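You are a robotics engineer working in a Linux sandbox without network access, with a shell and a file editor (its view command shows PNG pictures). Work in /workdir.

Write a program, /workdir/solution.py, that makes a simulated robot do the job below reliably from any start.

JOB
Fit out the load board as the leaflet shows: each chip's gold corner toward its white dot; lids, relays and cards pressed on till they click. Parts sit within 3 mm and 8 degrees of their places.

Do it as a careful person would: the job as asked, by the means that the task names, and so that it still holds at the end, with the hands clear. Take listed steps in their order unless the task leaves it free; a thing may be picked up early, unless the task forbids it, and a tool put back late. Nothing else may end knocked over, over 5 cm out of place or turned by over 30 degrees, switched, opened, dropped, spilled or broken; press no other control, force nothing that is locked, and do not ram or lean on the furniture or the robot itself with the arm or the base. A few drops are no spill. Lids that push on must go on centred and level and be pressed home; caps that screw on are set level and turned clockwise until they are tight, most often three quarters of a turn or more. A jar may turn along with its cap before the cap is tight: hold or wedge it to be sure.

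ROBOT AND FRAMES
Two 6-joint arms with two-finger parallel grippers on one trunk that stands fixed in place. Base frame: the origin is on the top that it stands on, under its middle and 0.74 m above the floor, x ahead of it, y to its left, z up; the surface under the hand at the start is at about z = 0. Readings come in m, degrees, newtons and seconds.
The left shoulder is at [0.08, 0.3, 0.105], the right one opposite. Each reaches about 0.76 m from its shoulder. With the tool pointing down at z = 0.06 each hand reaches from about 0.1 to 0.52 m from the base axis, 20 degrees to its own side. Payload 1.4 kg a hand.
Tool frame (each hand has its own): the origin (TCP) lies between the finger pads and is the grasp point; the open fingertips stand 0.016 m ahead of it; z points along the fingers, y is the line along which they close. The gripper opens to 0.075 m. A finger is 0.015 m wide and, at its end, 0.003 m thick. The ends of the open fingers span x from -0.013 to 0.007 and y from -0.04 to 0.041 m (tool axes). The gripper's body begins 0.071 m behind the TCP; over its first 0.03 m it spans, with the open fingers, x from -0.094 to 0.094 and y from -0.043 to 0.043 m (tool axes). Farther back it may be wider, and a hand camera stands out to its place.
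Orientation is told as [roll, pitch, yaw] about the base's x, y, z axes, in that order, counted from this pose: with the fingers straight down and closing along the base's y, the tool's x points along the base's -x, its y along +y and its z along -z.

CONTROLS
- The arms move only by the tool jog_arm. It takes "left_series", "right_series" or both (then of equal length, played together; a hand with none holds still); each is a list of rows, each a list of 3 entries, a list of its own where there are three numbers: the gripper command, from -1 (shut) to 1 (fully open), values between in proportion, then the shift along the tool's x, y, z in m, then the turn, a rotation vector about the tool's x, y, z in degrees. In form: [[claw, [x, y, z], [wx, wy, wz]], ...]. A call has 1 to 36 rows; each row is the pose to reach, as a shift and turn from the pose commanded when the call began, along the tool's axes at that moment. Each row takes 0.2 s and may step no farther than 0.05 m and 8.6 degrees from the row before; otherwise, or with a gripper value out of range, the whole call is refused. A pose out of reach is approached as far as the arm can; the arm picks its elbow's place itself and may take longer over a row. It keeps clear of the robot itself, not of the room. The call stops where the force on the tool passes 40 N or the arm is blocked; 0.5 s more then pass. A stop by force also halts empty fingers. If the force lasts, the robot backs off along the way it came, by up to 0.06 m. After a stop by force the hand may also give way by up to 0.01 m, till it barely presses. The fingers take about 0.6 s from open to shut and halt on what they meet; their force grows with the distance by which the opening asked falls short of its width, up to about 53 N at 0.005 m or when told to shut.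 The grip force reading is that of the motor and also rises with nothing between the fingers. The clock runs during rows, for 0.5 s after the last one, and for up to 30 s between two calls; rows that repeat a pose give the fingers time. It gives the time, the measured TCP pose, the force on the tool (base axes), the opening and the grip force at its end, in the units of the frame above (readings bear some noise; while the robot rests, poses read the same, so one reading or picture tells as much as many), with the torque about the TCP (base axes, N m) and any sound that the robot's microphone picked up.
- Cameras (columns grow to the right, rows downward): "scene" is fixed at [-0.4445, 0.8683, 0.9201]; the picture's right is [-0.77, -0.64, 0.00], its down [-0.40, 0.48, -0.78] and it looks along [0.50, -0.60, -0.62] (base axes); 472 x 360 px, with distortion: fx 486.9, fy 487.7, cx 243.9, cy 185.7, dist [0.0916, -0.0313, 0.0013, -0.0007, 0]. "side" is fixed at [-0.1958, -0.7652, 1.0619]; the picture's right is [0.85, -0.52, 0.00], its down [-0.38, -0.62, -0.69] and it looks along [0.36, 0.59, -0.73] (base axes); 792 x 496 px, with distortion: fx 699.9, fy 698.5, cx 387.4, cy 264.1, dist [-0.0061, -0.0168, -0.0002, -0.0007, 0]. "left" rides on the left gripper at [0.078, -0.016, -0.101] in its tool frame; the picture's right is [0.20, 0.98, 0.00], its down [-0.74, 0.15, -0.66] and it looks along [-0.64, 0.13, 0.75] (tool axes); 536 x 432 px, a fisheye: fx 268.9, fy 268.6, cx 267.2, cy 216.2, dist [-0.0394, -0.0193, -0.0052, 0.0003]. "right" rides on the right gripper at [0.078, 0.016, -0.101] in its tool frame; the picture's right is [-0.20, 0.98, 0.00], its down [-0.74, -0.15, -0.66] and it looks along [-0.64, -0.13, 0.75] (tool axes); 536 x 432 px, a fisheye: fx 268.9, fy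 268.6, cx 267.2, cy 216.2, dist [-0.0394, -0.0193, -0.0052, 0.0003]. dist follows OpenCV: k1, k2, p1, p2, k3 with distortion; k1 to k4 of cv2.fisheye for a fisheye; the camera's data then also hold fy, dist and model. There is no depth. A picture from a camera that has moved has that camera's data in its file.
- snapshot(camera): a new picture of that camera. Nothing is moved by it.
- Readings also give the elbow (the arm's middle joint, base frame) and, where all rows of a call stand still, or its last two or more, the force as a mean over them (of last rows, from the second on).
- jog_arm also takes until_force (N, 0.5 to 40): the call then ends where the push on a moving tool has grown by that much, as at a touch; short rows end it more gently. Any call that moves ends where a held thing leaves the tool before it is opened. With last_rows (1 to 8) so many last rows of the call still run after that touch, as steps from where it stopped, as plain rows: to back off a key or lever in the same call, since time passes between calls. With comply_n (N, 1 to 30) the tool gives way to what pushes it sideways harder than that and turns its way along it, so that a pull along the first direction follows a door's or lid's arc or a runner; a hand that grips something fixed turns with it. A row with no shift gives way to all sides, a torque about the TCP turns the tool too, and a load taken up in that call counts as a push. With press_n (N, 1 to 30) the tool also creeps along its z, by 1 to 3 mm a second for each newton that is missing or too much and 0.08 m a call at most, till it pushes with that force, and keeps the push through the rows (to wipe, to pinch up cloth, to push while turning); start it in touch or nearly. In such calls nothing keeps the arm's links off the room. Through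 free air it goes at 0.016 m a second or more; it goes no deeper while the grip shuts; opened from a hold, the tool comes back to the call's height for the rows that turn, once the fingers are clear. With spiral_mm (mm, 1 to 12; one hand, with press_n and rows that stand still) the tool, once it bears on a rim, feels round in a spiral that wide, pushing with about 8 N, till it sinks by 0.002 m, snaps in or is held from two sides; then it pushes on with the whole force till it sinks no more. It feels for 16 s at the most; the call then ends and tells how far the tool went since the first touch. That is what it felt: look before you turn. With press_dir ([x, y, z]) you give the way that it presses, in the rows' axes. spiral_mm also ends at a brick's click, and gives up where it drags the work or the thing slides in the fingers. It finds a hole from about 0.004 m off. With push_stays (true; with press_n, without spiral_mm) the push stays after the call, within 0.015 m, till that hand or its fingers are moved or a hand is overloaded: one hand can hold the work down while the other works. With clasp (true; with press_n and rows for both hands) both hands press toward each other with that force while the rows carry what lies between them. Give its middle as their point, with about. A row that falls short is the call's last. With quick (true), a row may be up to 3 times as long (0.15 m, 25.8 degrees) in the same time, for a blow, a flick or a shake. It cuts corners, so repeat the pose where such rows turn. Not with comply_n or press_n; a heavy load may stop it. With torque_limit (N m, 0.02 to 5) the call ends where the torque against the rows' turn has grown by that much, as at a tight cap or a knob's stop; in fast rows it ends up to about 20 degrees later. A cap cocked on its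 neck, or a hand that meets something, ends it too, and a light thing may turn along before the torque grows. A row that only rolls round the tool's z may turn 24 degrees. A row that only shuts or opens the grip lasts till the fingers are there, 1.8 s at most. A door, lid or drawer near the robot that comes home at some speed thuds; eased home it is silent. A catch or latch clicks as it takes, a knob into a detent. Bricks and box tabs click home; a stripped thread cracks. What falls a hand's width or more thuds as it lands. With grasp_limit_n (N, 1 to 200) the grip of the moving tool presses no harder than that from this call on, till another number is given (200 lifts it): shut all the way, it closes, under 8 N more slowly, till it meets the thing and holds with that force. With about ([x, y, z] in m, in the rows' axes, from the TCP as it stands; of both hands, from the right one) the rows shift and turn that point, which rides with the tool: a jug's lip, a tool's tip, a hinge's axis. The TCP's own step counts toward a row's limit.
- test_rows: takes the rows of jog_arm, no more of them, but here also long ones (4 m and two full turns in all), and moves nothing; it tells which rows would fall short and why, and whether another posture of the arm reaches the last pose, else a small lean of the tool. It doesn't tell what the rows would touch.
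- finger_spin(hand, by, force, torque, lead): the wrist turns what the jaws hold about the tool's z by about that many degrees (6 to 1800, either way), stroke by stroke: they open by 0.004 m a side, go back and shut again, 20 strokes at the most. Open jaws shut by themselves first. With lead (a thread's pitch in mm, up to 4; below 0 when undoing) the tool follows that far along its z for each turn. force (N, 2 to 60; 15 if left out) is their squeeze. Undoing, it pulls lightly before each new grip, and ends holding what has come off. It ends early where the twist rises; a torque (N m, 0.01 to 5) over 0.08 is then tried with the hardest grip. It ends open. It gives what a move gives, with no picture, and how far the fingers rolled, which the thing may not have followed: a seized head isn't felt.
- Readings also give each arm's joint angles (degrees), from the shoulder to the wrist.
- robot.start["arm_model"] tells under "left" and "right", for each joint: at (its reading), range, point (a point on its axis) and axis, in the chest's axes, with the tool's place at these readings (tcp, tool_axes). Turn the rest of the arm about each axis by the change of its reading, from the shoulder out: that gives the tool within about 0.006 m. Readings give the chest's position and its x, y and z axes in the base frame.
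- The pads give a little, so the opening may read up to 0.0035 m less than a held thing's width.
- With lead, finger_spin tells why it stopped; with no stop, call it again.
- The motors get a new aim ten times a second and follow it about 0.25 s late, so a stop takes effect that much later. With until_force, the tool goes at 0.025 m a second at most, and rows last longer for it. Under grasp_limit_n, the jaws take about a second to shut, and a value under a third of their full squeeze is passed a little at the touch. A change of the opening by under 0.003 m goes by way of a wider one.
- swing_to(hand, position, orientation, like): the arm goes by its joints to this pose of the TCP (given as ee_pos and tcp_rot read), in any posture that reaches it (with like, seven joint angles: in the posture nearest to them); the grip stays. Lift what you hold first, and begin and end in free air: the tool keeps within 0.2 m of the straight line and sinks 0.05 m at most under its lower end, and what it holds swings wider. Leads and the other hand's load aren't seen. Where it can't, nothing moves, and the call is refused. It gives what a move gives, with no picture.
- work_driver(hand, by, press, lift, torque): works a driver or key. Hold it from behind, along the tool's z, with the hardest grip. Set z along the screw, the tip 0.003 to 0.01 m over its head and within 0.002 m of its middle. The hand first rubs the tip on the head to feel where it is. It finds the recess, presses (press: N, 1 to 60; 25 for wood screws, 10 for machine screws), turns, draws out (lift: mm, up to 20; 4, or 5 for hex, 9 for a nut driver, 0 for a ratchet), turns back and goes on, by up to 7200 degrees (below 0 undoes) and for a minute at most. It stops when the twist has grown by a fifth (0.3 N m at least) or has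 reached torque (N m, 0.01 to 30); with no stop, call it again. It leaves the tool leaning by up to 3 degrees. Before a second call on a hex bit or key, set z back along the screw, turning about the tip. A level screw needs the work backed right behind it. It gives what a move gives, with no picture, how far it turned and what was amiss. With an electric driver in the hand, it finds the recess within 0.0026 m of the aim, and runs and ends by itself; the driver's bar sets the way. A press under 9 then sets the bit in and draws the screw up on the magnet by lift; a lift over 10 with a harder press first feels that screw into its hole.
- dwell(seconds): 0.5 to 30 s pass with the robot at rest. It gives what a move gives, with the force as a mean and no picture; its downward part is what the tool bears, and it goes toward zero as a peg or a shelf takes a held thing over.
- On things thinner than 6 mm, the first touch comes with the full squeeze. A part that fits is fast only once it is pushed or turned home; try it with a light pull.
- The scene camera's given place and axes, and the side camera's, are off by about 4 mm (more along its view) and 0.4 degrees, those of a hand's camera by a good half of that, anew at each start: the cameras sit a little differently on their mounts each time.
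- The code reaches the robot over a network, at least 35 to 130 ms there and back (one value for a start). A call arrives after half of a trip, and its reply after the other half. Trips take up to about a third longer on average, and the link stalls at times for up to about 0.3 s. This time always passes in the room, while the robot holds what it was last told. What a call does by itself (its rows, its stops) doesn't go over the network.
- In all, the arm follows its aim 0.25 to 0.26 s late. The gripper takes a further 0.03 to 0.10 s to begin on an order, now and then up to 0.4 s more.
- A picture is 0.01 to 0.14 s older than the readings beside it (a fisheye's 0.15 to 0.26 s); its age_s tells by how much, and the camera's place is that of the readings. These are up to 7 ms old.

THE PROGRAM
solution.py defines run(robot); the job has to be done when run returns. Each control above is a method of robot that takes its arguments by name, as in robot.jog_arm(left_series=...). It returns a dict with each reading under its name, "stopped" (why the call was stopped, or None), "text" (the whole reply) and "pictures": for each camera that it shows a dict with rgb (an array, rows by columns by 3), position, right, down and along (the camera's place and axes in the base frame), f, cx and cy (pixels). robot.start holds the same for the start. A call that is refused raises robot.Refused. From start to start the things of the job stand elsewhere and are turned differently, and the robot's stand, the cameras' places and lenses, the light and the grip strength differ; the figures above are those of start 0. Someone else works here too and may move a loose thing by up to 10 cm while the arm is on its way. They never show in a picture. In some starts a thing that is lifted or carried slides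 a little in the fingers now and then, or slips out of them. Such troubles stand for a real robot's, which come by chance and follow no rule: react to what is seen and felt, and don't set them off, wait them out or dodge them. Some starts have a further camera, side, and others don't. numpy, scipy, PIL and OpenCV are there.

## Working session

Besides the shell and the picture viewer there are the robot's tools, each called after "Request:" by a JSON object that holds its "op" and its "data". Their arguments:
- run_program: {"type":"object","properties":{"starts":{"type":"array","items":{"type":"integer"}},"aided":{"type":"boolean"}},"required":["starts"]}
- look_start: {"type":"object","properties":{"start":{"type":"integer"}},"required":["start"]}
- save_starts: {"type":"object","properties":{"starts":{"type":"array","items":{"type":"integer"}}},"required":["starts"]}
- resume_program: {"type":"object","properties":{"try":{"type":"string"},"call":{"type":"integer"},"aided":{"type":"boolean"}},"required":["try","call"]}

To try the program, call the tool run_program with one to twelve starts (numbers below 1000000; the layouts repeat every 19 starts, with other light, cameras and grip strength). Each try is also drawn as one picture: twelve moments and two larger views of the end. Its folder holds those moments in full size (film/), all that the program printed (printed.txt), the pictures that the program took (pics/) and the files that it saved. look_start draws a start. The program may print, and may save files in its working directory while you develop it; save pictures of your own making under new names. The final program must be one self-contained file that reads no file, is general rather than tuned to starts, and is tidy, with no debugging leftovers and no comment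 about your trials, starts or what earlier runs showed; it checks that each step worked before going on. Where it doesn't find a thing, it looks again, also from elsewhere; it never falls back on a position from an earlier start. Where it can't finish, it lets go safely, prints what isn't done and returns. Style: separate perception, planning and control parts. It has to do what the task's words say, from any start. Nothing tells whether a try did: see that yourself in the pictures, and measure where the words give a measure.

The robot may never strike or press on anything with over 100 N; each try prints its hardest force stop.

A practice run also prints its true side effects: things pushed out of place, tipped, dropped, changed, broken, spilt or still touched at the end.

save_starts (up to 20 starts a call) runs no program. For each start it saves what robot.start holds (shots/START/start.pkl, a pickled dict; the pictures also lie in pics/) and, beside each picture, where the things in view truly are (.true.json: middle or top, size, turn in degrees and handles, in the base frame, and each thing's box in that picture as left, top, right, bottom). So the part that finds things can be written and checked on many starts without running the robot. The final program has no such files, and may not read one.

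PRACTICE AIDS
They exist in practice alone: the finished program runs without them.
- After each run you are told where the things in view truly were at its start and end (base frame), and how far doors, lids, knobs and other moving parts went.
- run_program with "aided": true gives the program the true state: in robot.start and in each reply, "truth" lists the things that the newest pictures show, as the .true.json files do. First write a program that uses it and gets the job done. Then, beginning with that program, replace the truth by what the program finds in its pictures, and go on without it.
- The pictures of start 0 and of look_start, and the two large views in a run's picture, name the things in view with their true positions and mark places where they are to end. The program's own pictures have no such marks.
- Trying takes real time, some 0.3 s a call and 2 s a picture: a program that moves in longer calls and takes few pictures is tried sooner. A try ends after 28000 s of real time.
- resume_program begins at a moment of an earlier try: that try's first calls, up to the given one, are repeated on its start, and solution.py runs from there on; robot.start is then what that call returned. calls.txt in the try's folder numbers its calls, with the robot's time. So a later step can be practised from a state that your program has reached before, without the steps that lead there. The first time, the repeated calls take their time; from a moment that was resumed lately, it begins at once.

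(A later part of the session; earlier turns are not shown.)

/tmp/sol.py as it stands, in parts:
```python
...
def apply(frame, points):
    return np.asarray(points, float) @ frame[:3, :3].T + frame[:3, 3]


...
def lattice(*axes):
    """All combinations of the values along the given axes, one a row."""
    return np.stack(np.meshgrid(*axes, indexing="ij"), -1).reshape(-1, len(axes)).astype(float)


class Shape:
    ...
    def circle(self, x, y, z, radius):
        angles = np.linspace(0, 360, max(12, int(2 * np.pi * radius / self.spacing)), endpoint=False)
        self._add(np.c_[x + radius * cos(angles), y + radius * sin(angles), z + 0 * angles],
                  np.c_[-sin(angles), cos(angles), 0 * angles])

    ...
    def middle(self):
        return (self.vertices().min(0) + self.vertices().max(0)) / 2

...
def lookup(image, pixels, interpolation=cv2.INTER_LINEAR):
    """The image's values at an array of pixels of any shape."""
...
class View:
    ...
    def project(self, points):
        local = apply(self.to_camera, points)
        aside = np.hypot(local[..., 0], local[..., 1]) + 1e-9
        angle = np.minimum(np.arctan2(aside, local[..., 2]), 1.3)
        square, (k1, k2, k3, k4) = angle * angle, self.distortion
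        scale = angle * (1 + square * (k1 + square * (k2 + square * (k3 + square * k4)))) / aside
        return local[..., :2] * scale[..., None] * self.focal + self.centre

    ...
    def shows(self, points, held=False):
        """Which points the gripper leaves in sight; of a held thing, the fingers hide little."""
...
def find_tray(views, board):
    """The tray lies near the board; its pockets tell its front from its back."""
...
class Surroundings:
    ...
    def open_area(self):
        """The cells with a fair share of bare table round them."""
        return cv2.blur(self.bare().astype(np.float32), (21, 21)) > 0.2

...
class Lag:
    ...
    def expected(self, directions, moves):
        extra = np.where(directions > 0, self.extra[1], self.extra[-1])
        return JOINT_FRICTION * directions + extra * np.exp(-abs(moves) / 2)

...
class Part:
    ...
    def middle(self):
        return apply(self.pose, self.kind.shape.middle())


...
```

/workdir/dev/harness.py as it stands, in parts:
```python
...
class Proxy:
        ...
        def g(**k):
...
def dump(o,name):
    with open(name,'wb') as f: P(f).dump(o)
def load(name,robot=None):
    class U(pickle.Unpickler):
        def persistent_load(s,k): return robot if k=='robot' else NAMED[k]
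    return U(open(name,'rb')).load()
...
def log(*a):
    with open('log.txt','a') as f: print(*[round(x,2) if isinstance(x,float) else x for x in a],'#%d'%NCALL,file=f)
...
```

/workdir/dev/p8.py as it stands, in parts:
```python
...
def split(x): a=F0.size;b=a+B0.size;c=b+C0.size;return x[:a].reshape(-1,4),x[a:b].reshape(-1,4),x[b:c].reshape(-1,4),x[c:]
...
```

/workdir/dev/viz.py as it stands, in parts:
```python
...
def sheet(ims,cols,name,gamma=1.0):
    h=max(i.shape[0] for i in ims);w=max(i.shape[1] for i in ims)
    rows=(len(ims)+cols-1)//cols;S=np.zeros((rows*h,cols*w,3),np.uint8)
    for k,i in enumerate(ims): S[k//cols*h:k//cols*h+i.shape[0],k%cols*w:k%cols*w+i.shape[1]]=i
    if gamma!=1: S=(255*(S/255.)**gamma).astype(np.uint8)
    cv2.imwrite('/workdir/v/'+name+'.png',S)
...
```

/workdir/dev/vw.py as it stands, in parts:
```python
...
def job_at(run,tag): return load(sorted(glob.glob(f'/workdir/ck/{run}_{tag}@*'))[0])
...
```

```bash
cd /workdir/dev; cat > /tmp/a.py <<'E'
from vw import *
job=job_at('038_start104','survey');cell=job.cell;sv=job.survey;cal=cell.calibration
print(cell.tray, cell.hands,[ (p.kind.name,p.middle.round()) for p in cell.loose])
t=find_tray(sv.views,cell.board);print(t)
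from viz import sheet
ims=[]
for v in sv.views:
    im=np.ascontiguousarray(v.rgb[:,:,::-1]).copy()
    for q in v.project(apply(cell.board,BOARD.points[::5])):
        if np.isfinite(q).all() and abs(q).max()<3000: cv2.circle(im,tuple(np.round(q).astype(int)),1,(0,0,255),-1)
    cv2.putText(im,v.hand+' %s %s'%(v in sv.sighted,np.round(v.table_colour)),(5,20),0,.6,(0,255,255),2)
    ims.append(cv2.resize(im,None,fx=.6,fy=.6))
sheet(ims,6,'sv')
oa=cell.surroundings.open_area();print(oa.mean())
cv2.imwrite('/workdir/v/a.png',np.hstack([cv2.resize((oa*255).astype(np.uint8),None,fx=2,fy=2),cv2.resize(np.clip(cell.heights,0,255).astype(np.uint8),None,fx=2,fy=2)]))
E
PYTHONPATH=. python /tmp/a.py; cat viz.py | head -30
```

```text
from base import *
def crop(p,uv,fov=26,n=400,up=None):
    z=ray(p,np.array(uv,float));u=np.array([0,-1.,0]) if up is None else up
    x=np.cross(u,z);x/=np.linalg.norm(x);y=np.cross(z,x)
    g=(np.arange(n)-n/2+.5)/(n/2)*np.tan(np.radians(fov/2))
    X=z+g[None,:,None]*x+g[:,None,None]*y
    m=proj(p,X).astype(np.float32)
    return cv2.remap(p['rgb'][:,:,::-1].copy(),m[...,0],m[...,1],cv2.INTER_CUBIC)
def sheet(ims,cols,name,gamma=1.0):
    h=max(i.shape[0] for i in ims);w=max(i.shape[1] for i in ims)
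    rows=(len(ims)+cols-1)//cols;S=np.zeros((rows*h,cols*w,3),np.uint8)
    for k,i in enumerate(ims): S[k//cols*h:k//cols*h+i.shape[0],k%cols*w:k%cols*w+i.shape[1]]=i
    if gamma!=1: S=(255*(S/255.)**gamma).astype(np.uint8)
    cv2.imwrite('/workdir/v/'+name+'.png',S)
def log(run): return pickle.load(open(f'/workdir/runs/{run}/log.pkl','rb'))
def ortho(p,C,x0,x1,y0,y1,z,res=0.0002):
    # image: up=+x, left=+y
    xs=np.arange(x1,x0,-res);ys=np.arange(y1,y0,-res)
    X=np.stack(np.broadcast_arrays(xs[:,None],ys[None,:],z),-1)
    m=proj(p,app(inv(C),X)).astype(np.float32)
    return cv2.remap(p['rgb'][:,:,::-1].copy(),m[...,0],m[...,1],cv2.INTER_CUBIC)
def grid(im,x1,y1,res,step=0.02):
    im=im.copy()
    for k in range(-50,50):
        v=int(round((x1-k*step)/res));u=int(round((y1-k*step)/res))
        if 0<=v<im.shape[0]: cv2.line(im,(0,v),(12,v),(0,0,255));cv2.putText(im,'%d'%round(k*step*1000),(14,v+4),0,.4,(0,255,255))
        if 0<=u<im.shape[1]: cv2.line(im,(u,0),(u,12),(0,0,255));cv2.putText(im,'%d'%round(k*step*1000),(u-10,24),0,.4,(0,255,255))
    return imTraceback (most recent call last):
  File "/tmp/a.py", line 1, in <module>
    from vw import *
  File "/workdir/dev/vw.py", line 1, in <module>
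    from harness import *
  File "/workdir/dev/harness.py", line 4, in <module>
    TOP=importlib.import_module(sorted(os.path.basename(f)[:-3] for f in glob.glob('/workdir/src/*.py'))[-1]);globals().update({k:v for k,v in vars(TOP).items() if not k.startswith('__')})
    return _bootstrap._gcd_import(name[level:], package, level)
           ~~~~~~~~~~~~~~~~~~~~~~^^^^^^^^^^^^^^^^^^^^^^^^^^^^^^
  File "/workdir/src/n_job.py", line 1, in <module>
    from m_handling import *
  File "/workdir/src/m_handling.py", line 1, in <module>
    from l_survey import *
  File "/workdir/src/l_survey.py", line 1, in <module>
    from k_arm import *
  File "/workdir/src/k_arm.py", line 1, in <module>
    from j_touches import *
  File "/workdir/src/j_touches.py", line 1, in <module>
    from j_grasps import *
  File "/workdir/src/j_grasps.py", line 1, in <module>
    from i_motion import *
  File "/workdir/src/i_motion.py", line 1, in <module>
    from h_terrain import *
  File "/workdir/src/h_terrain.py", line 1, in <module>
    from g_finder import *
  File "/workdir/src/g_finder.py", line 1, in <module>
    from f_search import *
  File "/workdir/src/f_search.py", line 1, in <module>
    from e_calibration import *
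  File "/workdir/src/e_calibration.py", line 1, in <module>
    from d_view import *
  File "/workdir/src/d_view.py", line 1, in <module>
    from c_kit import *
  File "/workdir/src/c_kit.py", line 1, in <module>
    from b_robot import *
  File "/workdir/src/b_robot.py", line 1, in <module>
    from a_geometry import *
  File "/workdir/src/a_geometry.py", line 11, in <module>
    import cv2
ModuleNotFoundError: No module named 'cv2'
```

View /workdir/v/sv.png

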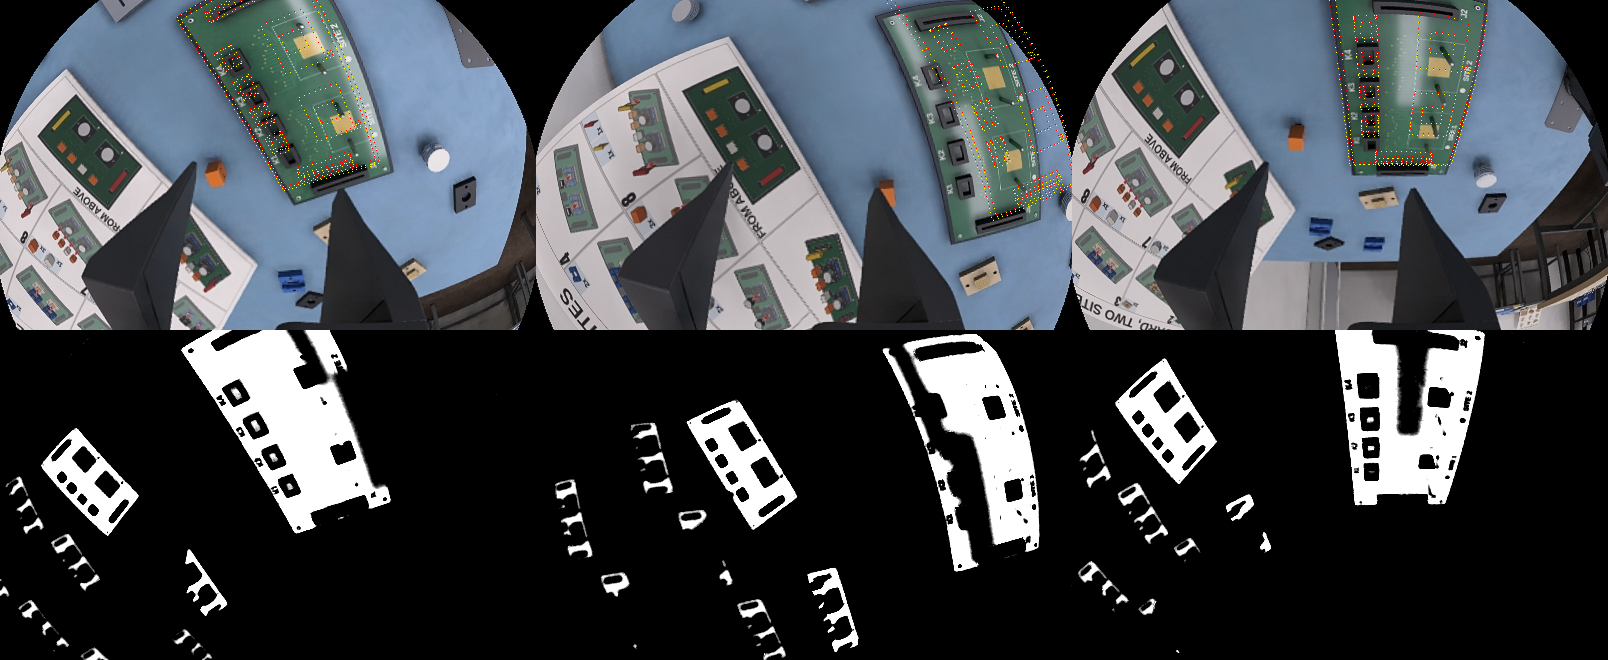

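```bash
cd /workdir/dev; PYTHONPATH=.:$PYTHONPATH python /tmp/a.py
```

```text
None ['right', 'left'] [('contact block', array([423., 322.,   9.])), ('contact block', array([ 84., 529.,   9.])), ('chip nest', array([112., 421.,   8.])), ('chip nest', array([421., 486.,   7.])), ('socket lid', array([436., 212.,   6.])), ('socket lid', array([264., 474.,   6.])), ('orange relay', array([398.,  42.,  15.])), ('orange relay', array([412.,  92.,  14.]))]
Match(quality=np.float64(0.674026763035776), pose=array([[   1.  ,    0.01,   -0.01,   51.12],
       [  -0.01,    1.  ,   -0.01, -117.52],
       [   0.01,    0.01,    1.  ,   -1.98],
       [   0.  ,    0.  ,    0.  ,    1.  ]]))
0.27734391534391534
```

View /workdir/v/sv.png

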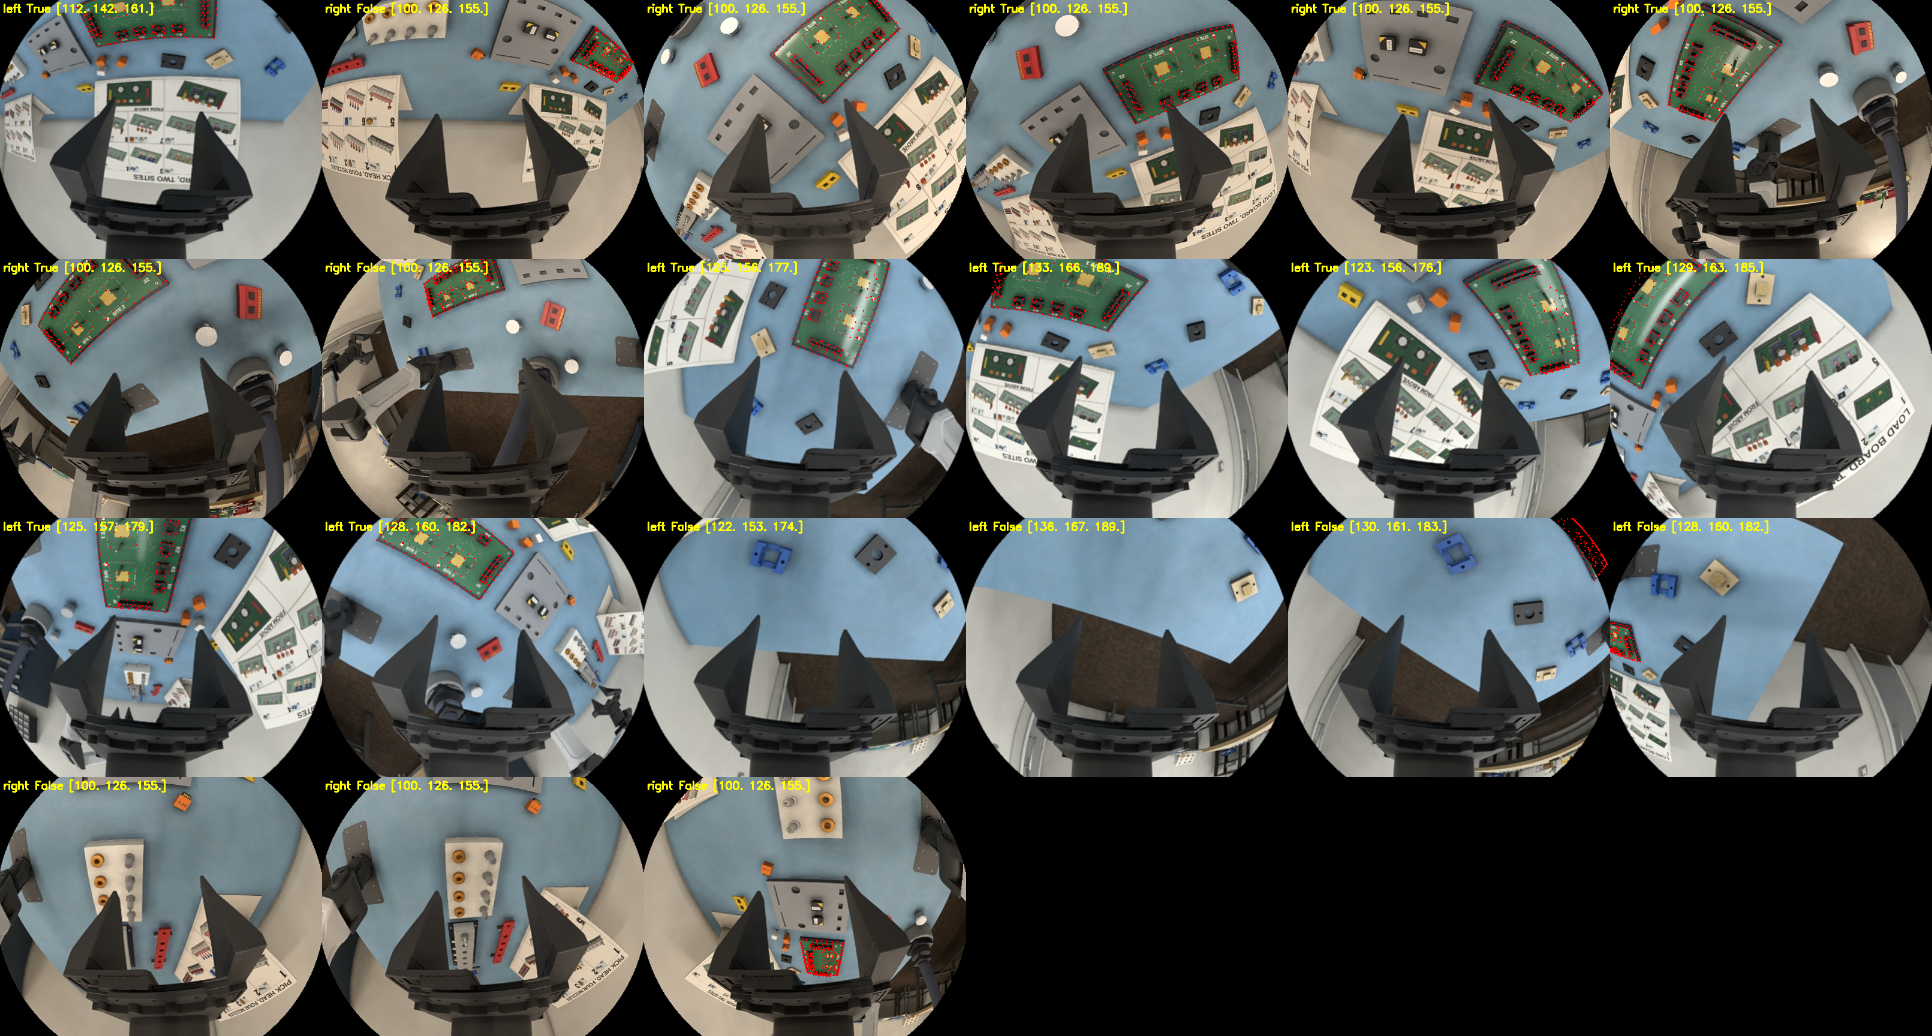

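```bash
cd /workdir; cat src/f_search.py; grep -n "table_colour" -r src | cut -c1-220
```

```text
from e_calibration import *


# ======================================================================================================================
# Perception: colours, and the search for a shape of a given colour
# ======================================================================================================================

TABLE_RGB = np.array([100.0, 126.0, 155.0])

# Ranges of log(B / R), log(G * G / (R * B)) and brightness, in a picture balanced so that the table shows as above.
COLOURS = {
    "table": ((0.31, 0.66), (-0.14, 0.20), (0.42, 1.6)),
    "green": ((-0.10, 0.95), (0.22, 3.0), (0.2, 1.6)),
    "tan": ((-0.64, -0.06), (-0.18, 0.38), (0.5, 2.0)),
    "blue": ((0.70, 3.0), (-0.55, 0.12), (0.3, 2.0)),
    "black": ((-0.25, 0.38), (-0.35, 0.22), (-1.0, 0.55)),
    "white": ((-0.18, 0.27), (-0.22, 0.14), (0.5, 3.0)),
    "grey": ((0.02, 0.31), (-0.22, 0.10), (0.42, 1.3)),
    "orange": ((-3.0, -0.62), (-0.48, 0.42), (0.3, 3.0)),
    "yellow": ((-3.0, -0.45), (0.42, 3.0), (0.4, 3.0)),
    "gold": ((-3.0, -0.35), (-0.55, 3.0), (0.5, 3.0)),
    "brass": ((-3.0, -0.35), (-0.55, 3.0), (0.2, 3.0)),
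    "red": ((-3.0, -0.25), (-3.0, -0.45), (0.2, 3.0)),
}
COLOUR_SOFTNESS = (0.10, 0.12, 0.12)
PLUG_COLOUR = "black or brass"


def table_colour(view):
    """The colour that the table has in this picture, or None if too little of it shows."""
    spots = lattice(np.arange(-450, 451, 15), np.arange(-450, 451, 15), [0]) + (*view.eye[:2], 0)
    colours = lookup(view.rgb, view.project(spots[view.shows(spots)])) + 4.0
    blueness = np.log(colours[:, 2] / colours[:, 0])
    bluish = (blueness > 0.22) & (blueness < 0.8) & (colours[:, 2] > 1.05 * colours[:, 1]) & (colours[:, 2] > 70)
    return np.median(colours[bluish], 0) if bluish.sum() > 60 else None


def likeness(view, colour, rgb):
    """How well pixels of the view go with a named colour, from 0 to 1."""
    balanced = (rgb + np.float32(4)) * (TABLE_RGB / view.table_colour).astype(np.float32)
    red, green, blue = np.moveaxis(np.log(balanced), -1, 0)
    measures = (blue - red, 2 * green - red - blue, balanced.max(-1) / np.float32(TABLE_RGB.max()))
    return np.max([np.prod([np.clip(np.minimum(measure - low, high - measure) / softness + 0.5, 0, 1)
                            for measure, (low, high), softness in zip(measures, COLOURS[name], COLOUR_SOFTNESS)], 0)
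                   for name in colour.split(" or ")], 0)


def evidence(view, colours, middle, radius, blur):
    """The likenesses to colours and the gradient tensor in a window round a point, and the window's corner."""
    half = int(1.15 * radius / view.pixel_size(middle)) + 10
    corner = np.clip(view.project(middle).astype(int) - half, 0, np.array(view.rgb.shape[1::-1]) - 8)
    window = view.rgb[corner[1]:corner[1] + 2 * half, corner[0]:corner[0] + 2 * half]
    smooth = cv2.GaussianBlur(window.astype(np.float32), (0, 0), 0.6 * blur)
    across, down = cv2.Sobel(smooth, -1, 1, 0) / 8, cv2.Sobel(smooth, -1, 0, 1) / 8
    tensor = np.dstack([(across * across).mean(2), (across * down).mean(2), (down * down).mean(2)])
    return [cv2.GaussianBlur(likeness(view, colour, smooth), (0, 0), 0.5 * blur) for colour in colours], tensor, corner


def outline_pairs(view, shape, place, points, tangents, gap):
    """For the edge points on a shape's outline, points a gap inside and outside of it."""
    eye = apply(invert(place), view.eye)
    aside = unit(np.cross(tangents, points - eye)) * gap
    ahead, behind = (shape.blocks(eye, points + side * aside, np.inf, 0.0) for side in (1, -1))
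    inward = aside * np.where(ahead, 1, -1)[:, None]
    return np.stack([points + inward, points - inward], 1)[ahead != behind]


def match_scores(view, shape, colour, places, offsets, others=(), held=False, blur=1.3):
    """How well the shape fits the picture at each place, moved by each offset, and how much of it is in sight."""
    middle = apply(places[0], shape.middle())
    moves = (view.project(middle + offsets) - view.project(middle))[:, None]
    colours = [colour] + [PLUG_COLOUR] * bool(len(shape.plug))
    likes, tensor, corner = evidence(view, colours, middle, shape.radius() + norm(offsets).max() + 6, blur)
    texture = np.clip(cv2.GaussianBlur(np.sqrt(tensor[..., 0] + tensor[..., 2]), (0, 0), 1.5) / 3, 0, 1)
    scores, counts = np.zeros((len(places), len(offsets))), np.zeros(len(places))
    for index, place in enumerate(places):
        points, tangents, _ = visible_edges(view, shape, place, others, held)
        points, tangents = points[::1 + len(points) // 130], tangents[::1 + len(points) // 130]
        body = points[:, 2] > (PLUG_LENGTH - 0.1 if len(shape.plug) else -1)
        pairs = outline_pairs(view, shape, place, points[body], tangents[body], 1.4 * blur * view.pixel_size(middle))
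        if len(points) < 12 or len(pairs) < 6:
            continue
        if len(shape.inlays):
            shown = in_sight(view, shape, place, shape.inlays.reshape(-1, 3), others, held).reshape(-1, 2).all(1)
            pairs = np.concatenate([pairs, shape.inlays[shown]])
        inside, outside = (lookup(likes[0], view.project(apply(place, pairs[:, side])) - corner + moves) for side in (0, 1))
        pixels, normals = image_normals(view, place, points, tangents)
        xx, xy, yy = np.moveaxis(lookup(tensor, pixels - corner + moves), -1, 0)
        across = np.maximum(0, xx * normals[:, 0] ** 2 + 2 * xy * normals.prod(1) + yy * normals[:, 1] ** 2)
        across, along = np.sqrt(across), np.sqrt(np.maximum(0, xx + yy - across))
        sharpness = (np.maximum(0, across - along) / (across + 2)).mean(1)
        scores[index], counts[index] = inside.mean(1) - 0.7 * outside.mean(1) + sharpness, len(points)
        if len(shape.plug):
            plug = view.project(apply(place, shape.plug[in_sight(view, shape, place, shape.plug, others, held)]))
            votes = lookup(likes[1], plug - corner + moves) * lookup(texture, plug - corner + moves) - 0.3
            scores[index] += 0.6 * votes.sum(1) / max(len(plug), 10)
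    return scores, counts


def search(views, shape, colour, places, offsets, others=(), held=False, blur=1.3, keep=1):
    """The best few of the places, each moved by its best offset, as pairs of score and pose."""
    scores, counts = zip(*[match_scores(view, shape, colour, places, offsets, others, held, blur) for view in views])
    shares = np.minimum(np.array(counts), 40)[..., None]
    scores = (np.array(scores) * shares).sum(0) / np.maximum(shares.sum(0), 20)
    return [(scores[index].max(), pose(position=offsets[scores[index].argmax()]) @ places[index])
            for index in np.argsort(-scores.max(1))[:keep]]


def flat_offsets(reach, step):
    offsets = lattice(np.arange(-reach, reach + 0.01, step), np.arange(-reach, reach + 0.01, step), [0])
    return offsets[norm(offsets) <= 1.1 * reach]


def turned_about(place, point, turn):
    """The pose turned, in the world's axes, about a point."""
    return pose(position=point) @ turn @ pose(position=-np.asarray(point)) @ place
src/k_arm.py:52:        self.opening_asked, self.table_colour, self.sounds = FULL_OPENING, TABLE_RGB, ""
src/k_arm.py:159:        colour = table_colour(view)
src/k_arm.py:160:        view.table_colour = self.table_colour = self.table_colour if colour is None else colour
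src/f_search.py:29:def table_colour(view):
src/f_search.py:40:    balanced = (rgb + np.float32(4)) * (TABLE_RGB / view.table_colour).astype(np.float32)
src/d_view.py:33:        self.tool = self.camera = self.to_camera = self.zones = self.table_colour = Nonegrep: src/__pycache__/d_view.cpython-313.pyc: binary file matches
grep: src/__pycache__/k_arm.cpython-313.pyc: binary file matches
grep: src/__pycache__/f_search.cpython-313.pyc: binary file matches
```

```bash
cd /workdir; cat src/h_terrain.py src/k_arm.py
```

```text
from g_finder import *


# ======================================================================================================================
# Perception: what is in the way
# ======================================================================================================================

HULL_LEVELS = np.array([2.0, 8, 15, 24, 34, 46, 60, 75])
UNKNOWN_HEIGHT = 85.0
LEAFLET_SLOPE = 1.9
BASE_PLATE, POST_FOOT_HEIGHT = (50, 114), 46.0


def silhouette(view, things, grow):
    """A mask of the pixels that the given things cover."""
    mask = np.zeros(view.zones.shape, np.uint8)
    for shape, place in things:
        for corners in shape.corners:
            around = np.vstack([corners, (corners[:, None] + corners[None, ::3]).reshape(-1, 3) / 2])
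            pixels = view.project(apply(place, around))
            if (norm(pixels - view.centre) < IMAGE_CIRCLE).any():
                cv2.fillConvexPoly(mask, cv2.convexHull(pixels.round().astype(np.int32)), 1)
    return cv2.dilate(mask, np.ones((2 * grow + 1,) * 2, np.uint8))


def leaflet_heights(paper):
    """Each leaflet leans back from its foot, the straight front edge of a large patch of paper."""
    heights = np.zeros(paper.shape)
    rows, columns = np.indices(paper.shape)
    count, labels = cv2.connectedComponents(cv2.morphologyEx(paper.astype(np.uint8), cv2.MORPH_OPEN, np.ones((9, 9))))
    for patch in (labels == label for label in range(1, count)):
        across = np.flatnonzero(patch.any(0))
        front = patch.argmax(0)[across]
        if len(across) > 30:
            slope = np.clip(np.median(front[25:] - front[:-25]) / 25, -0.4, 0.4)
            offset = np.median(front - slope * across)
            foot = across[abs(front - offset - slope * across) < 3]
            depth = rows - offset - slope * columns
            along = columns + slope * depth
            within = (along > foot.min(initial=999) - 1.5) & (along < foot.max(initial=0) + 1.5)
            heights = np.maximum(heights, within * LEAFLET_SLOPE * MAP_STEP * (depth + 1))
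    return heights


class Surroundings:
    """Carves out the room over the table: a point seen against the bare table is free."""

    def __init__(self):
        self.free = np.zeros((len(HULL_LEVELS), *MAP_CELLS.shape[:2]), np.float32)
        self.taken, self.seen = np.zeros_like(self.free), np.zeros(MAP_CELLS.shape[:2], bool)

    def add(self, view, known):
        table = likeness(view, "table", cv2.GaussianBlur(view.rgb, (0, 0), 0.8)) > 0.5
        verdict = np.select([view.zones > 0, table, silhouette(view, known, 3) == 0], [0, 1, 2], 3).astype(np.uint8)
        distances = norm(MAP_CELLS - view.eye)
        near = distances < 620
        weights = (400 / distances[near]) ** 2
        for level, height in reversed(list(enumerate(HULL_LEVELS))):
            seen = lookup(verdict, view.project(MAP_CELLS[near] + (0, 0, height)), cv2.INTER_NEAREST)
            self.free[level][near] += weights * (seen == 1)
            self.taken[level][near] += weights * (seen == 2)
        self.seen[near] |= seen > 0

    def bare(self):
        """The cells that are known to be bare table."""
        return self.free[0] > self.taken[0]

    def open_area(self):
        """The cells with a fair share of bare table round them."""
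        return cv2.blur(self.bare().astype(np.float32), (21, 21)) > 0.2

    def heights(self, board):
        blocked = (self.taken > 4.0 * self.free) | ~self.seen
        heights = np.where(blocked.all(0), UNKNOWN_HEIGHT, np.r_[0, HULL_LEVELS[1:]][blocked.argmin(0)])
        heights *= cv2.morphologyEx(blocked[0].astype(np.uint8), cv2.MORPH_OPEN, np.ones((2, 2), np.uint8))
        rows, columns = np.nonzero(cv2.erode(self.bare().astype(np.uint8), np.ones((5, 5), np.uint8)))
        on_table = np.zeros(heights.shape, bool)
        on_table[max(0, rows.min() - 1):, max(0, columns.min() - 1):columns.max() + 2] = True
        for hand in SIDES:
            heights[(abs(MAP_CELLS - arm_base(hand))[..., :2] < BASE_PLATE).all(-1)] = 0
        by_post = norm(MAP_CELLS) < 75
        heights[by_post] = np.minimum(heights[by_post], POST_FOOT_HEIGHT)
        behind = MAP_CELLS[..., 0] - board[0, 3]
        paper = (self.taken[0] > self.free[0]) & on_table & (behind > 150) & (behind < 370)
        return np.maximum(heights * on_table, leaflet_heights(paper))


def assumed_heights():
    """A cautious guess at the surroundings, before they have been seen."""
    return np.maximum(70.0, LEAFLET_SLOPE * (MAP_CELLS[..., 0] - 430))


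class Terrain:
    """The height of everything on the table, in cells of a millimetre."""

    def __init__(self, heights, things):
        size = np.array(heights.shape[::-1]) * MAP_STEP
        self.origin = MAP_CELLS[0, 0, :2] - (MAP_STEP - 1) / 2
        self.maps = {0: cv2.resize((4 * heights).astype(np.int16), tuple(size), interpolation=cv2.INTER_NEAREST)}
        solids = [apply(place, corners) for shape, place in things for corners in shape.corners]
        drawn = np.zeros_like(self.maps[0])
        for corners in sorted(solids, key=lambda corners: corners[:, 2].max()):
            outline = cv2.convexHull((8 * (corners[:, :2] - self.origin)[:, ::-1]).round().astype(np.int32))
            cv2.fillConvexPoly(drawn, outline, int(4 * corners[:, 2].max()), shift=3)
        np.maximum(self.maps[0], drawn, out=self.maps[0])

    def height(self, points, margin=0):
        """The greatest height within a margin of each point."""
        if margin not in self.maps:
            self.maps[margin] = cv2.dilate(self.maps[0], np.ones((2 * margin + 1,) * 2, np.uint8))
        cells = np.clip((points[..., :2] - self.origin + 0.5).astype(int), 0, np.array(self.maps[0].shape) - 1)
        return self.maps[margin][cells[..., 0], cells[..., 1]] / 4

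    def clearance(self, points, margin):
        return (points[..., 2] - self.height(points, margin)).min(-1)


def free_spots(surroundings, terrain, board, count):
    """Spots of bare table with room round them, spread out from the board."""
    bare = cv2.erode(surroundings.bare().astype(np.uint8), np.ones((19, 19), np.uint8))
    spots = MAP_CELLS[::3, ::3][bare[::3, ::3] > 0]
    spots = spots[(terrain.height(spots, 42) < 3) & (terrain.height(spots, 80) < 50) & (spots[:, 0] > 90)]
    spots = spots[np.min([norm((spots - arm_base(hand))[:, :2]) for hand in SIDES], 0) > 170]
    chosen = []
    for spot in spots[np.argsort(norm(spots - board[:3, 3]))]:
        if len(chosen) < count and all(norm(spot - other) > 70 for other in chosen):
            chosen.append(spot)
    return chosen
from j_touches import *


# ======================================================================================================================
# Control: one arm
# ======================================================================================================================

JOINT_STIFFNESS = np.array([80, 80, 80, 10, 10, 10]) * 1000 * np.radians(1) ** 2
JOINT_FRICTION = np.array([0.2, 0.5, 0.38, 0.22, 0.32, 0.34])
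JOINT_PLAY = np.array([0.1, 0, 0, 0, 0, 0])


class Stopped(Exception):
    """A move ended early."""


def read_tool(reply, hand):
    rotation = Rotation.from_euler("xyz", reply[hand + "_tcp_rot"], degrees=True).as_matrix() @ TOOL_DOWN
    return pose(rotation, 1000 * np.array(reply[hand + "_ee_pos"]))


def read_mount(reply, hand):
    picture = reply["pictures"][hand]
    axes = Rotation.from_matrix(np.array([picture["right"], picture["down"], picture["along"]]).T).as_matrix()
    return invert(read_tool(reply, hand)) @ pose(axes, 1000 * np.array(picture["position"]))


class Lag:
    """By how much each joint trails its command, either way. What is learnt of it holds only close by."""

    def __init__(self):
        self.extra = {1: np.zeros(6), -1: np.zeros(6)}

    def expected(self, directions, moves):
        extra = np.where(directions > 0, self.extra[1], self.extra[-1])
        return JOINT_FRICTION * directions + extra * np.exp(-abs(moves) / 2)

    def learn(self, lags, directions, moves):
        for way, extra in self.extra.items():
            extra *= np.exp(-abs(moves) / 2)
            extra += 0.7 * (directions == way) * (np.clip(lags - way * JOINT_FRICTION, -0.6, 0.6) - extra)


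class Arm:
    """Moves one arm to true poses, making up for its errors and its friction."""

    def __init__(self, robot, hand, calibration):
        self.robot, self.hand, self.calibration = robot, hand, calibration
        self.reply, self.lag = robot.start, Lag()
        self.readings = inverse_kinematics(hand, read_tool(robot.start, hand))
        self.command, self.swing_side = None, 0.0
        self.opening_asked, self.table_colour, self.sounds = FULL_OPENING, TABLE_RGB, ""

    @property
    def tool(self):
        return self.calibration.tool(self.hand, self.readings, self.swing_side)

    @property
    def joints(self):
        """The readings, with the first joint's play taken out."""
        return self.readings - JOINT_PLAY * self.swing_side

    @property
    def opening(self):
        return 1000 * self.reply[self.hand + "_width"]

    def _take(self, reply):
        readings = inverse_kinematics(self.hand, read_tool(reply, self.hand))
        self.swing_side = np.clip(self.swing_side + (readings[0] - self.readings[0]) / JOINT_PLAY[0], -1, 1)
        self.reply, self.readings = reply, readings
        self.sounds += reply["text"]

    def rest(self):
        """Commands the pose that the arm has, so that the command is known and the arm pushes on nothing."""
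        tool = forward_kinematics(self.hand, self.readings)
        orientation = Rotation.from_matrix(tool[:3, :3] @ TOOL_DOWN).as_euler("xyz", degrees=True)
        self.command = self.readings.copy()
        with contextlib.suppress(self.robot.Refused):
            self._take(self.robot.swing_to(hand=self.hand, position=(tool[:3, 3] / 1000).tolist(),
                                           orientation=orientation.tolist()))

    def send(self, commands, **options):
        """Plays joint commands as rows."""
        if self.command is None:
            self.rest()
        commands = [posture for pair in zip([self.command] + commands, commands)
                    for posture in postures_between(self.hand, pair, 46, 8.2)]
        claw = float(np.clip(2 * self.opening_asked / FULL_OPENING - 1, -1, 1))
        for first in range(0, len(commands), 36):
            back = invert(forward_kinematics(self.hand, self.command))
            twists = [to_twist(back @ forward_kinematics(self.hand, joints)) for joints in commands[first:first + 36]]
            rows = [[claw, (twist[:3] / 1000).tolist(), np.degrees(twist[3:]).tolist()] for twist in twists]
            try:
                self._take(self.robot.jog_arm(**{self.hand + "_series": rows}, **options))
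            except self.robot.Refused as refusal:
                raise Stopped(f"a move was refused: {refusal}") from refusal
            self.command = commands[first:first + 36][-1]
            if self.reply["stopped"] or "out of reach" in self.reply["text"]:
                self.command = None
                raise Stopped(self.reply["stopped"] or "out of reach")

    def follow(self, way, free=True, **options):
        """Takes the joints through a list of postures, leading each by the lag to be expected."""
        if self.command is None:
            self.rest()
        start, previous, command = self.readings, self.joints, self.command
        commands, directions = [], np.zeros(6)
        for joints in way:
            moving = abs(joints - previous) > 0.04
            directions = np.where(moving, np.sign(joints - previous), directions)
            previous = np.where(moving, joints, previous)
            ahead = joints + JOINT_PLAY * directions + self.lag.expected(directions, joints - start)
            command = np.where(directions != 0, ahead, np.clip(command, joints - JOINT_FRICTION, joints + JOINT_FRICTION))
            commands.append(command)
        self.send(commands + [command], **options)
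        self.lag.learn(self.command - self.readings, directions * free, self.readings - start)

    def straight(self, *tools, step=12.0, **options):
        """Moves the tool in straight lines through true poses."""
        way = []
        for start, end in zip((self.tool, *tools), tools):
            count = int(max(norm(end[:3, 3] - start[:3, 3]) / step, angle_between(start, end) / 5)) + 1
            way += [self.calibration.joints(self.hand, blend(start, end, share)) for share in np.linspace(0, 1, count + 1)[1:]]
        self.follow([np.clip(joints, JOINT_LOW - 1, JOINT_HIGH + 1) for joints in way], **options)

    def settle(self, tool, tolerance, tries=2):
        """Corrects what is left of an error after a move; a gross one gets two more tries."""
        for allowed in [tolerance] * tries + [tolerance + 1.4] * 2:
            if norm(self.tool[:3, 3] - tool[:3, 3]) > allowed:
                self.straight(tool)

    def deflection(self, point, force):
        """By how much the command has to lead the soft joints for them to push with a force at a point."""
        return np.r_[force, np.cross(point, force)] @ joint_twists(self.hand, self.readings) / JOINT_STIFFNESS

    def push(self, point, force):
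        """Pushes with this much more force at a point."""
        self.send([self.command + share * self.deflection(point, force) for share in (0.5, 1, 1)])

    def relax(self):
        """Takes the command back to where the arm is."""
        self.follow([self.joints], free=False)

    def feel_round(self, direction, force, width):
        """Presses on in a direction and feels for a hole in a spiral."""
        with contextlib.suppress(Stopped):
            self.send([self.command] * 2, press_n=force, spiral_mm=width, press_dir=(direction @ self.tool[:3, :3]).tolist())
        self.rest()

    def set_opening(self, opening, **options):
        self.opening_asked = opening
        if self.command is None:
            self.rest()
        self.send([self.command] * 2, **options)

    def look(self):
        picture = self.robot.snapshot(camera=self.hand)["pictures"][self.hand]
        view = self.calibration.locate(View(picture, self.hand, self.readings, self.swing_side, self.opening))
        colour = table_colour(view)
        view.table_colour = self.table_colour = self.table_colour if colour is None else colour
        return view
```

```bash
cd /workdir/dev; cat > /tmp/a.py <<'E'
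from vw import *
out={}
for f in sorted(glob.glob('/workdir/ck/02[0-9]*_survey@*')+glob.glob('/workdir/ck/03*_survey@*')):
    run=os.path.basename(f).split('_survey')[0]
    if run.split('start')[1] in [r.split('start')[1] for r in out]: continue
    try: job=load(f)
    except Exception as e: continue
    sv=getattr(job,'survey',job)
    out[run]=[]
    for v in sv.views:
        spots = lattice(np.arange(-450, 451, 15), np.arange(-450, 451, 15), [0]) + (*v.eye[:2], 0)
        spots=spots[v.shows(spots)]
        out[run].append((v.hand,(lookup(v.rgb, v.project(spots)) + 4.0).astype(np.float32),v.table_colour,spots.astype(np.float32)))
pickle.dump(out,open('/tmp/tc.pkl','wb'));print(len(out))
for run,vs in out.items():
    s=run
    for h in SIDES:
        c=np.array([t for hh,_,t,_ in vs if hh==h])
        if len(c):
            L=np.log(c);b=L[:,2]-L[:,0];g=2*L[:,1]-L[:,0]-L[:,2]
            s+=' | %s b %.2f..%.2f g %.2f..%.2f B/G %.2f B %d..%d'%(h[0],b.min(),b.max(),g.min(),g.max(),(c[:,2]/c[:,1]).min(),c[:,2].min(),c[:,2].max())
    print(s)
E
PYTHONPATH=.:$PYTHONPATH python /tmp/a.py
```

```text
41
027_start10 | l b 0.25..0.26 g -0.01..0.02 B/G 1.12 B 136..152 | r b 0.39..0.41 g 0.04..0.06 B/G 1.18 B 130..152
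027_start16 | l b 0.31..0.34 g 0.04..0.07 B/G 1.13 B 133..160
027_start3 | l b 0.26..0.30 g 0.05..0.08 B/G 1.11 B 142..166 | r b 0.27..0.29 g 0.05..0.07 B/G 1.11 B 140..155
027_start7 | l b 0.30..0.33 g 0.03..0.05 B/G 1.15 B 139..168 | r b 0.40..0.43 g 0.05..0.07 B/G 1.18 B 143..177
028_start19 | l b 0.38..0.41 g 0.03..0.06 B/G 1.18 B 157..192 | r b 0.37..0.39 g 0.06..0.08 B/G 1.16 B 164..182
028_start21 | l b 0.35..0.37 g 0.12..0.15 B/G 1.12 B 158..188 | r b 0.41..0.44 g 0.12..0.15 B/G 1.15 B 149..178
028_start24 | l b 0.36..0.39 g 0.04..0.07 B/G 1.17 B 163..210 | r b 0.42..0.44 g 0.05..0.07 B/G 1.20 B 163..191
028_start25 | l b 0.32..0.35 g 0.05..0.08 B/G 1.14 B 153..188 | r b 0.29..0.32 g 0.05..0.08 B/G 1.12 B 177..202
028_start28 | l b 0.46..0.49 g 0.05..0.08 B/G 1.22 B 180..221 | r b 0.41..0.43 g 0.05..0.08 B/G 1.19 B 152..187
028_start32 | l b 0.46..0.49 g 0.02..0.04 B/G 1.24 B 159..194 | r b 0.47..0.52 g 0.02..0.06 B/G 1.25 B 155..179
028_start33 | l b 0.39..0.42 g 0.04..0.07 B/G 1.18 B 144..190
028_start36 | l b 0.36..0.39 g 0.07..0.10 B/G 1.14 B 120..151
032_start61 | l b 0.47..0.51 g 0.07..0.10 B/G 1.21 B 136..169
033_start46 | l b 0.47..0.53 g 0.04..0.09 B/G 1.22 B 169..198 | r b 0.36..0.38 g 0.03..0.06 B/G 1.17 B 154..186
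033_start49 | l b 0.37..0.40 g 0.06..0.09 B/G 1.16 B 183..225 | r b 0.43..0.46 g 0.10..0.11 B/G 1.18 B 166..197
033_start50 | l b 0.33..0.36 g 0.04..0.07 B/G 1.15 B 165..199 | r b 0.33..0.36 g 0.06..0.08 B/G 1.14 B 161..197
033_start51 | l b 0.37..0.39 g 0.08..0.11 B/G 1.15 B 130..152 | r b 0.34..0.37 g 0.07..0.09 B/G 1.13 B 129..152
033_start53 | l b 0.34..0.38 g 0.09..0.12 B/G 1.13 B 147..173 | r b 0.44..0.47 g 0.09..0.11 B/G 1.18 B 144..170
033_start55 | l b 0.49..0.52 g 0.05..0.08 B/G 1.23 B 147..168
033_start56 | l b 0.43..0.45 g 0.06..0.08 B/G 1.20 B 118..146 | r b 0.35..0.37 g 0.03..0.06 B/G 1.16 B 121..142
034_start58 | l b 0.38..0.40 g 0.07..0.09 B/G 1.16 B 155..186 | r b 0.38..0.40 g 0.03..0.05 B/G 1.18 B 156..199
034_start60 | l b 0.46..0.49 g 0.09..0.12 B/G 1.19 B 150..205 | r b 0.41..0.44 g 0.08..0.11 B/G 1.18 B 154..183
034_start64 | l b 0.36..0.38 g 0.02..0.05 B/G 1.18 B 187..222 | r b 0.47..0.51 g 0.05..0.07 B/G 1.23 B 159..187
034_start68 | l b 0.49..0.51 g 0.06..0.10 B/G 1.22 B 143..178 | r b 0.50..0.52 g 0.07..0.10 B/G 1.23 B 152..188
034_start70 | l b 0.48..0.50 g 0.02..0.05 B/G 1.24 B 133..151 | r b 0.42..0.45 g 0.01..0.03 B/G 1.22 B 140..165
034_start73 | l b 0.39..0.42 g 0.02..0.05 B/G 1.20 B 188..230
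035_start76 | l b 0.32..0.35 g 0.09..0.12 B/G 1.11 B 148..181
035_start78 | l b 0.36..0.38 g 0.06..0.08 B/G 1.16 B 169..197 | r b 0.31..0.34 g 0.06..0.08 B/G 1.13 B 144..182
035_start81 | r b 0.39..0.42 g 0.04..0.07 B/G 1.19 B 158..205
035_start82 | l b 0.42..0.45 g 0.03..0.06 B/G 1.21 B 143..163 | r b 0.36..0.38 g 0.01..0.04 B/G 1.18 B 132..146
035_start84 | l b 0.42..0.45 g 0.04..0.08 B/G 1.20 B 139..158 | r b 0.36..0.40 g 0.02..0.05 B/G 1.18 B 122..140
035_start87 | l b 0.41..0.43 g 0.06..0.09 B/G 1.18 B 142..166 | r b 0.39..0.42 g 0.07..0.09 B/G 1.17 B 142..166
035_start89 | l b 0.36..0.38 g 0.07..0.08 B/G 1.15 B 135..158 | r b 0.32..0.34 g 0.04..0.07 B/G 1.14 B 144..171
038_start100 | l b 0.48..0.51 g 0.03..0.04 B/G 1.25 B 197..240 | r b 0.42..0.46 g 0.04..0.06 B/G 1.21 B 185..217
038_start104 | l b 0.33..0.36 g 0.08..0.11 B/G 1.13 B 161..189 | r b 0.44..0.44 g 0.02..0.02 B/G 1.23 B 155..155
038_start105 | l b 0.34..0.37 g 0.02..0.04 B/G 1.17 B 174..208 | r b 0.40..0.43 g 0.06..0.09 B/G 1.18 B 166..197
038_start109 | l b 0.41..0.45 g 0.05..0.08 B/G 1.18 B 123..166
038_start110 | l b 0.43..0.48 g 0.02..0.06 B/G 1.22 B 173..214 | r b 0.49..0.50 g 0.03..0.05 B/G 1.24 B 188..228
038_start112 | l b 0.38..0.41 g 0.03..0.06 B/G 1.18 B 134..162
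038_start95 | l b 0.44..0.46 g 0.12..0.14 B/G 1.17 B 162..183 | r b 0.35..0.39 g 0.08..0.11 B/G 1.14 B 147..178
038_start99 | l b 0.39..0.43 g 0.05..0.08 B/G 1.17 B 116..154
```

```bash
cd /workdir/dev; cat > /tmp/a.py <<'E'
import pickle,numpy as np,cv2
out=pickle.load(open('/tmp/tc.pkl','rb'))
ims=[]
for run,h in (('038_start104','right'),('038_start104','left'),('027_start10','left'),('034_start68','right'),('035_start81','right'),('038_start109','left')):
    c=np.vstack([c for hh,c,t,_ in out[run] if hh==h]);L=np.log(c);b=L[:,2]-L[:,0];g=2*L[:,1]-L[:,0]-L[:,2]
    k=c[:,2]>70
    H,_,_=np.histogram2d(g[k],b[k],(np.arange(-.3,.4,.01),np.arange(-.5,.9,.01)))
    im=cv2.resize((255*np.log1p(H)/np.log1p(H.max())).astype(np.uint8),None,fx=4,fy=4,interpolation=cv2.INTER_NEAREST)
    for x in np.arange(-.4,.9,.2): cv2.putText(im,'%.1f'%x,(int((x+.5)*400)-10,270),0,.4,255)
    cv2.putText(im,run+h,(5,15),0,.5,255);ims.append(im)
cv2.imwrite('/workdir/v/sv.png',np.vstack([np.hstack(ims[:3]),np.hstack(ims[3:])]))
E
python /tmp/a.py
```

```text
(no output)
```

View /workdir/v/sv.png

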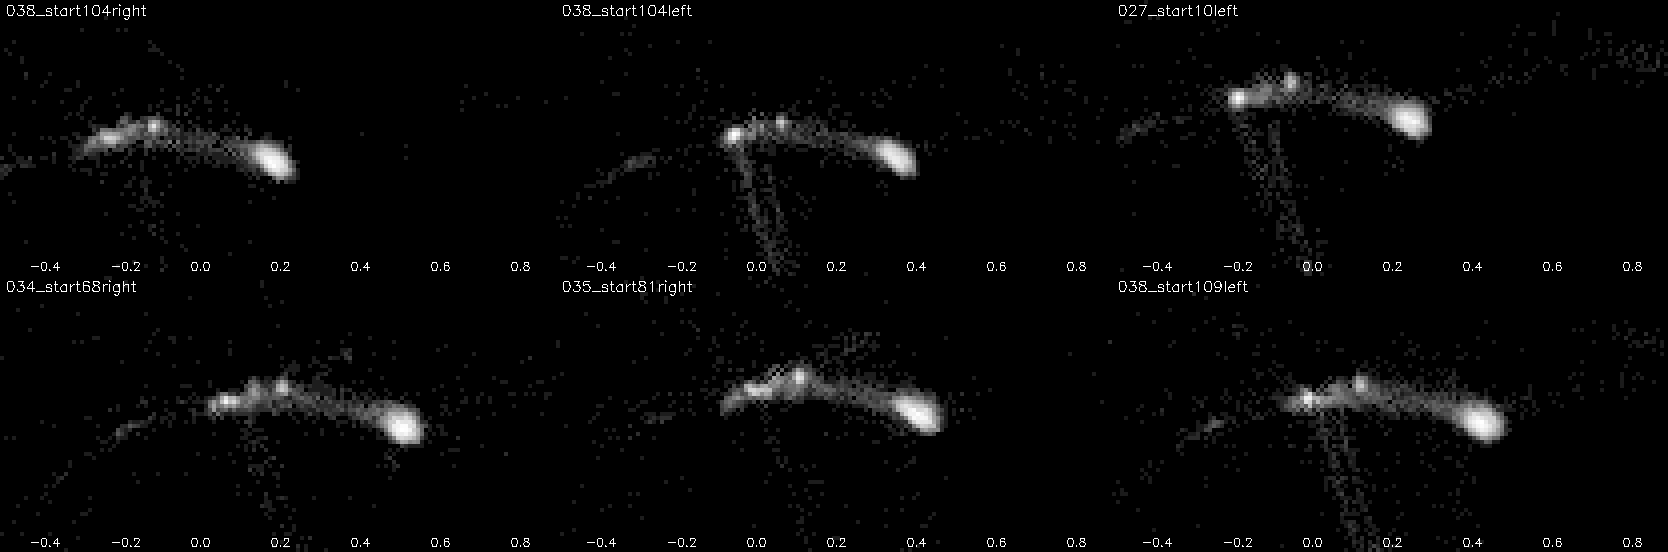

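```bash
cd /workdir/dev; cat > /tmp/a.py <<'E'
import pickle,numpy as np,cv2
out=pickle.load(open('/tmp/tc.pkl','rb'))
def est(colours,expected=None):
    red,green,blue=np.log(colours).T
    blueness=blue-red
    middle,span=(0.35,0.4) if expected is None else (np.log(expected[2]/expected[0]),0.15)
    likely=(abs(blueness-middle)<span)&(abs(2*green-red-blue-0.07)<0.15)&(colours[:,2]>70)
    if likely.sum()<60: return expected
    table=likely&(blueness>np.percentile(blueness[likely],90)-0.14)
    return np.median(colours[table],0) if table.sum()>60 else expected
bl=lambda c:np.log(c[2]/c[0])
for run,vs in out.items():
    for h in ('left','right'):
        own=[(c,t) for hh,c,t,_ in vs if hh==h]
        if not own: continue
        free=[est(c) for c,t in own];e=None;seq=[]
        for c,t in own: e=est(c,e);seq.append(e)
        f=np.array([bl(x) for x in free if x is not None]);s=np.array([bl(x) for x in seq if x is not None])
        d=max(abs(np.log(a/t)).max() for a,(c,t) in zip(seq,own) if a is not None)
        if np.ptp(f)>.07 or d>.03 or free[0] is None: print(run,h,'free',f.round(2),'seq',s.min().round(2),s.max().round(2),'diff %.2f'%d,free[0] is None)
E
python /tmp/a.py; grep -n "TABLE_RGB" -r /workdir/src/*.py /workdir/dev/*.py | cut -c1-160
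```

```text
028_start32 right free [0.53 0.52 0.52 0.51 0.5  0.51 0.49 0.51 0.51 0.51 0.51] seq 0.5 0.53 diff 0.04 False
033_start46 left free [0.53 0.51 0.52 0.52 0.52 0.52 0.51 0.51 0.52 0.49] seq 0.49 0.53 diff 0.07 False
038_start104 right free [0.19 0.17 0.19 0.19 0.17 0.18 0.17 0.19 0.19 0.19] seq 0.17 0.19 diff 0.31 False
/workdir/src/f_search.py:8:TABLE_RGB = np.array([100.0, 126.0, 155.0])
/workdir/src/f_search.py:40:    balanced = (rgb + np.float32(4)) * (TABLE_RGB / view.table_colour).astype(np.float32)
/workdir/src/f_search.py:42:    measures = (blue - red, 2 * green - red - blue, balanced.max(-1) / np.float32(TABLE_RGB.max()))
/workdir/src/k_arm.py:52:        self.opening_asked, self.table_colour, self.sounds = FULL_OPENING, TABLE_RGB, ""
/workdir/dev/c1.py:30:    last=TABLE_RGB
/workdir/dev/vw.py:22:    v=cal.locate(View(p,hand,inverse_kinematics(hand,tool),0,w));c=table_colour(v);v.table_colour=TABLE_RGB if c is None else c
```

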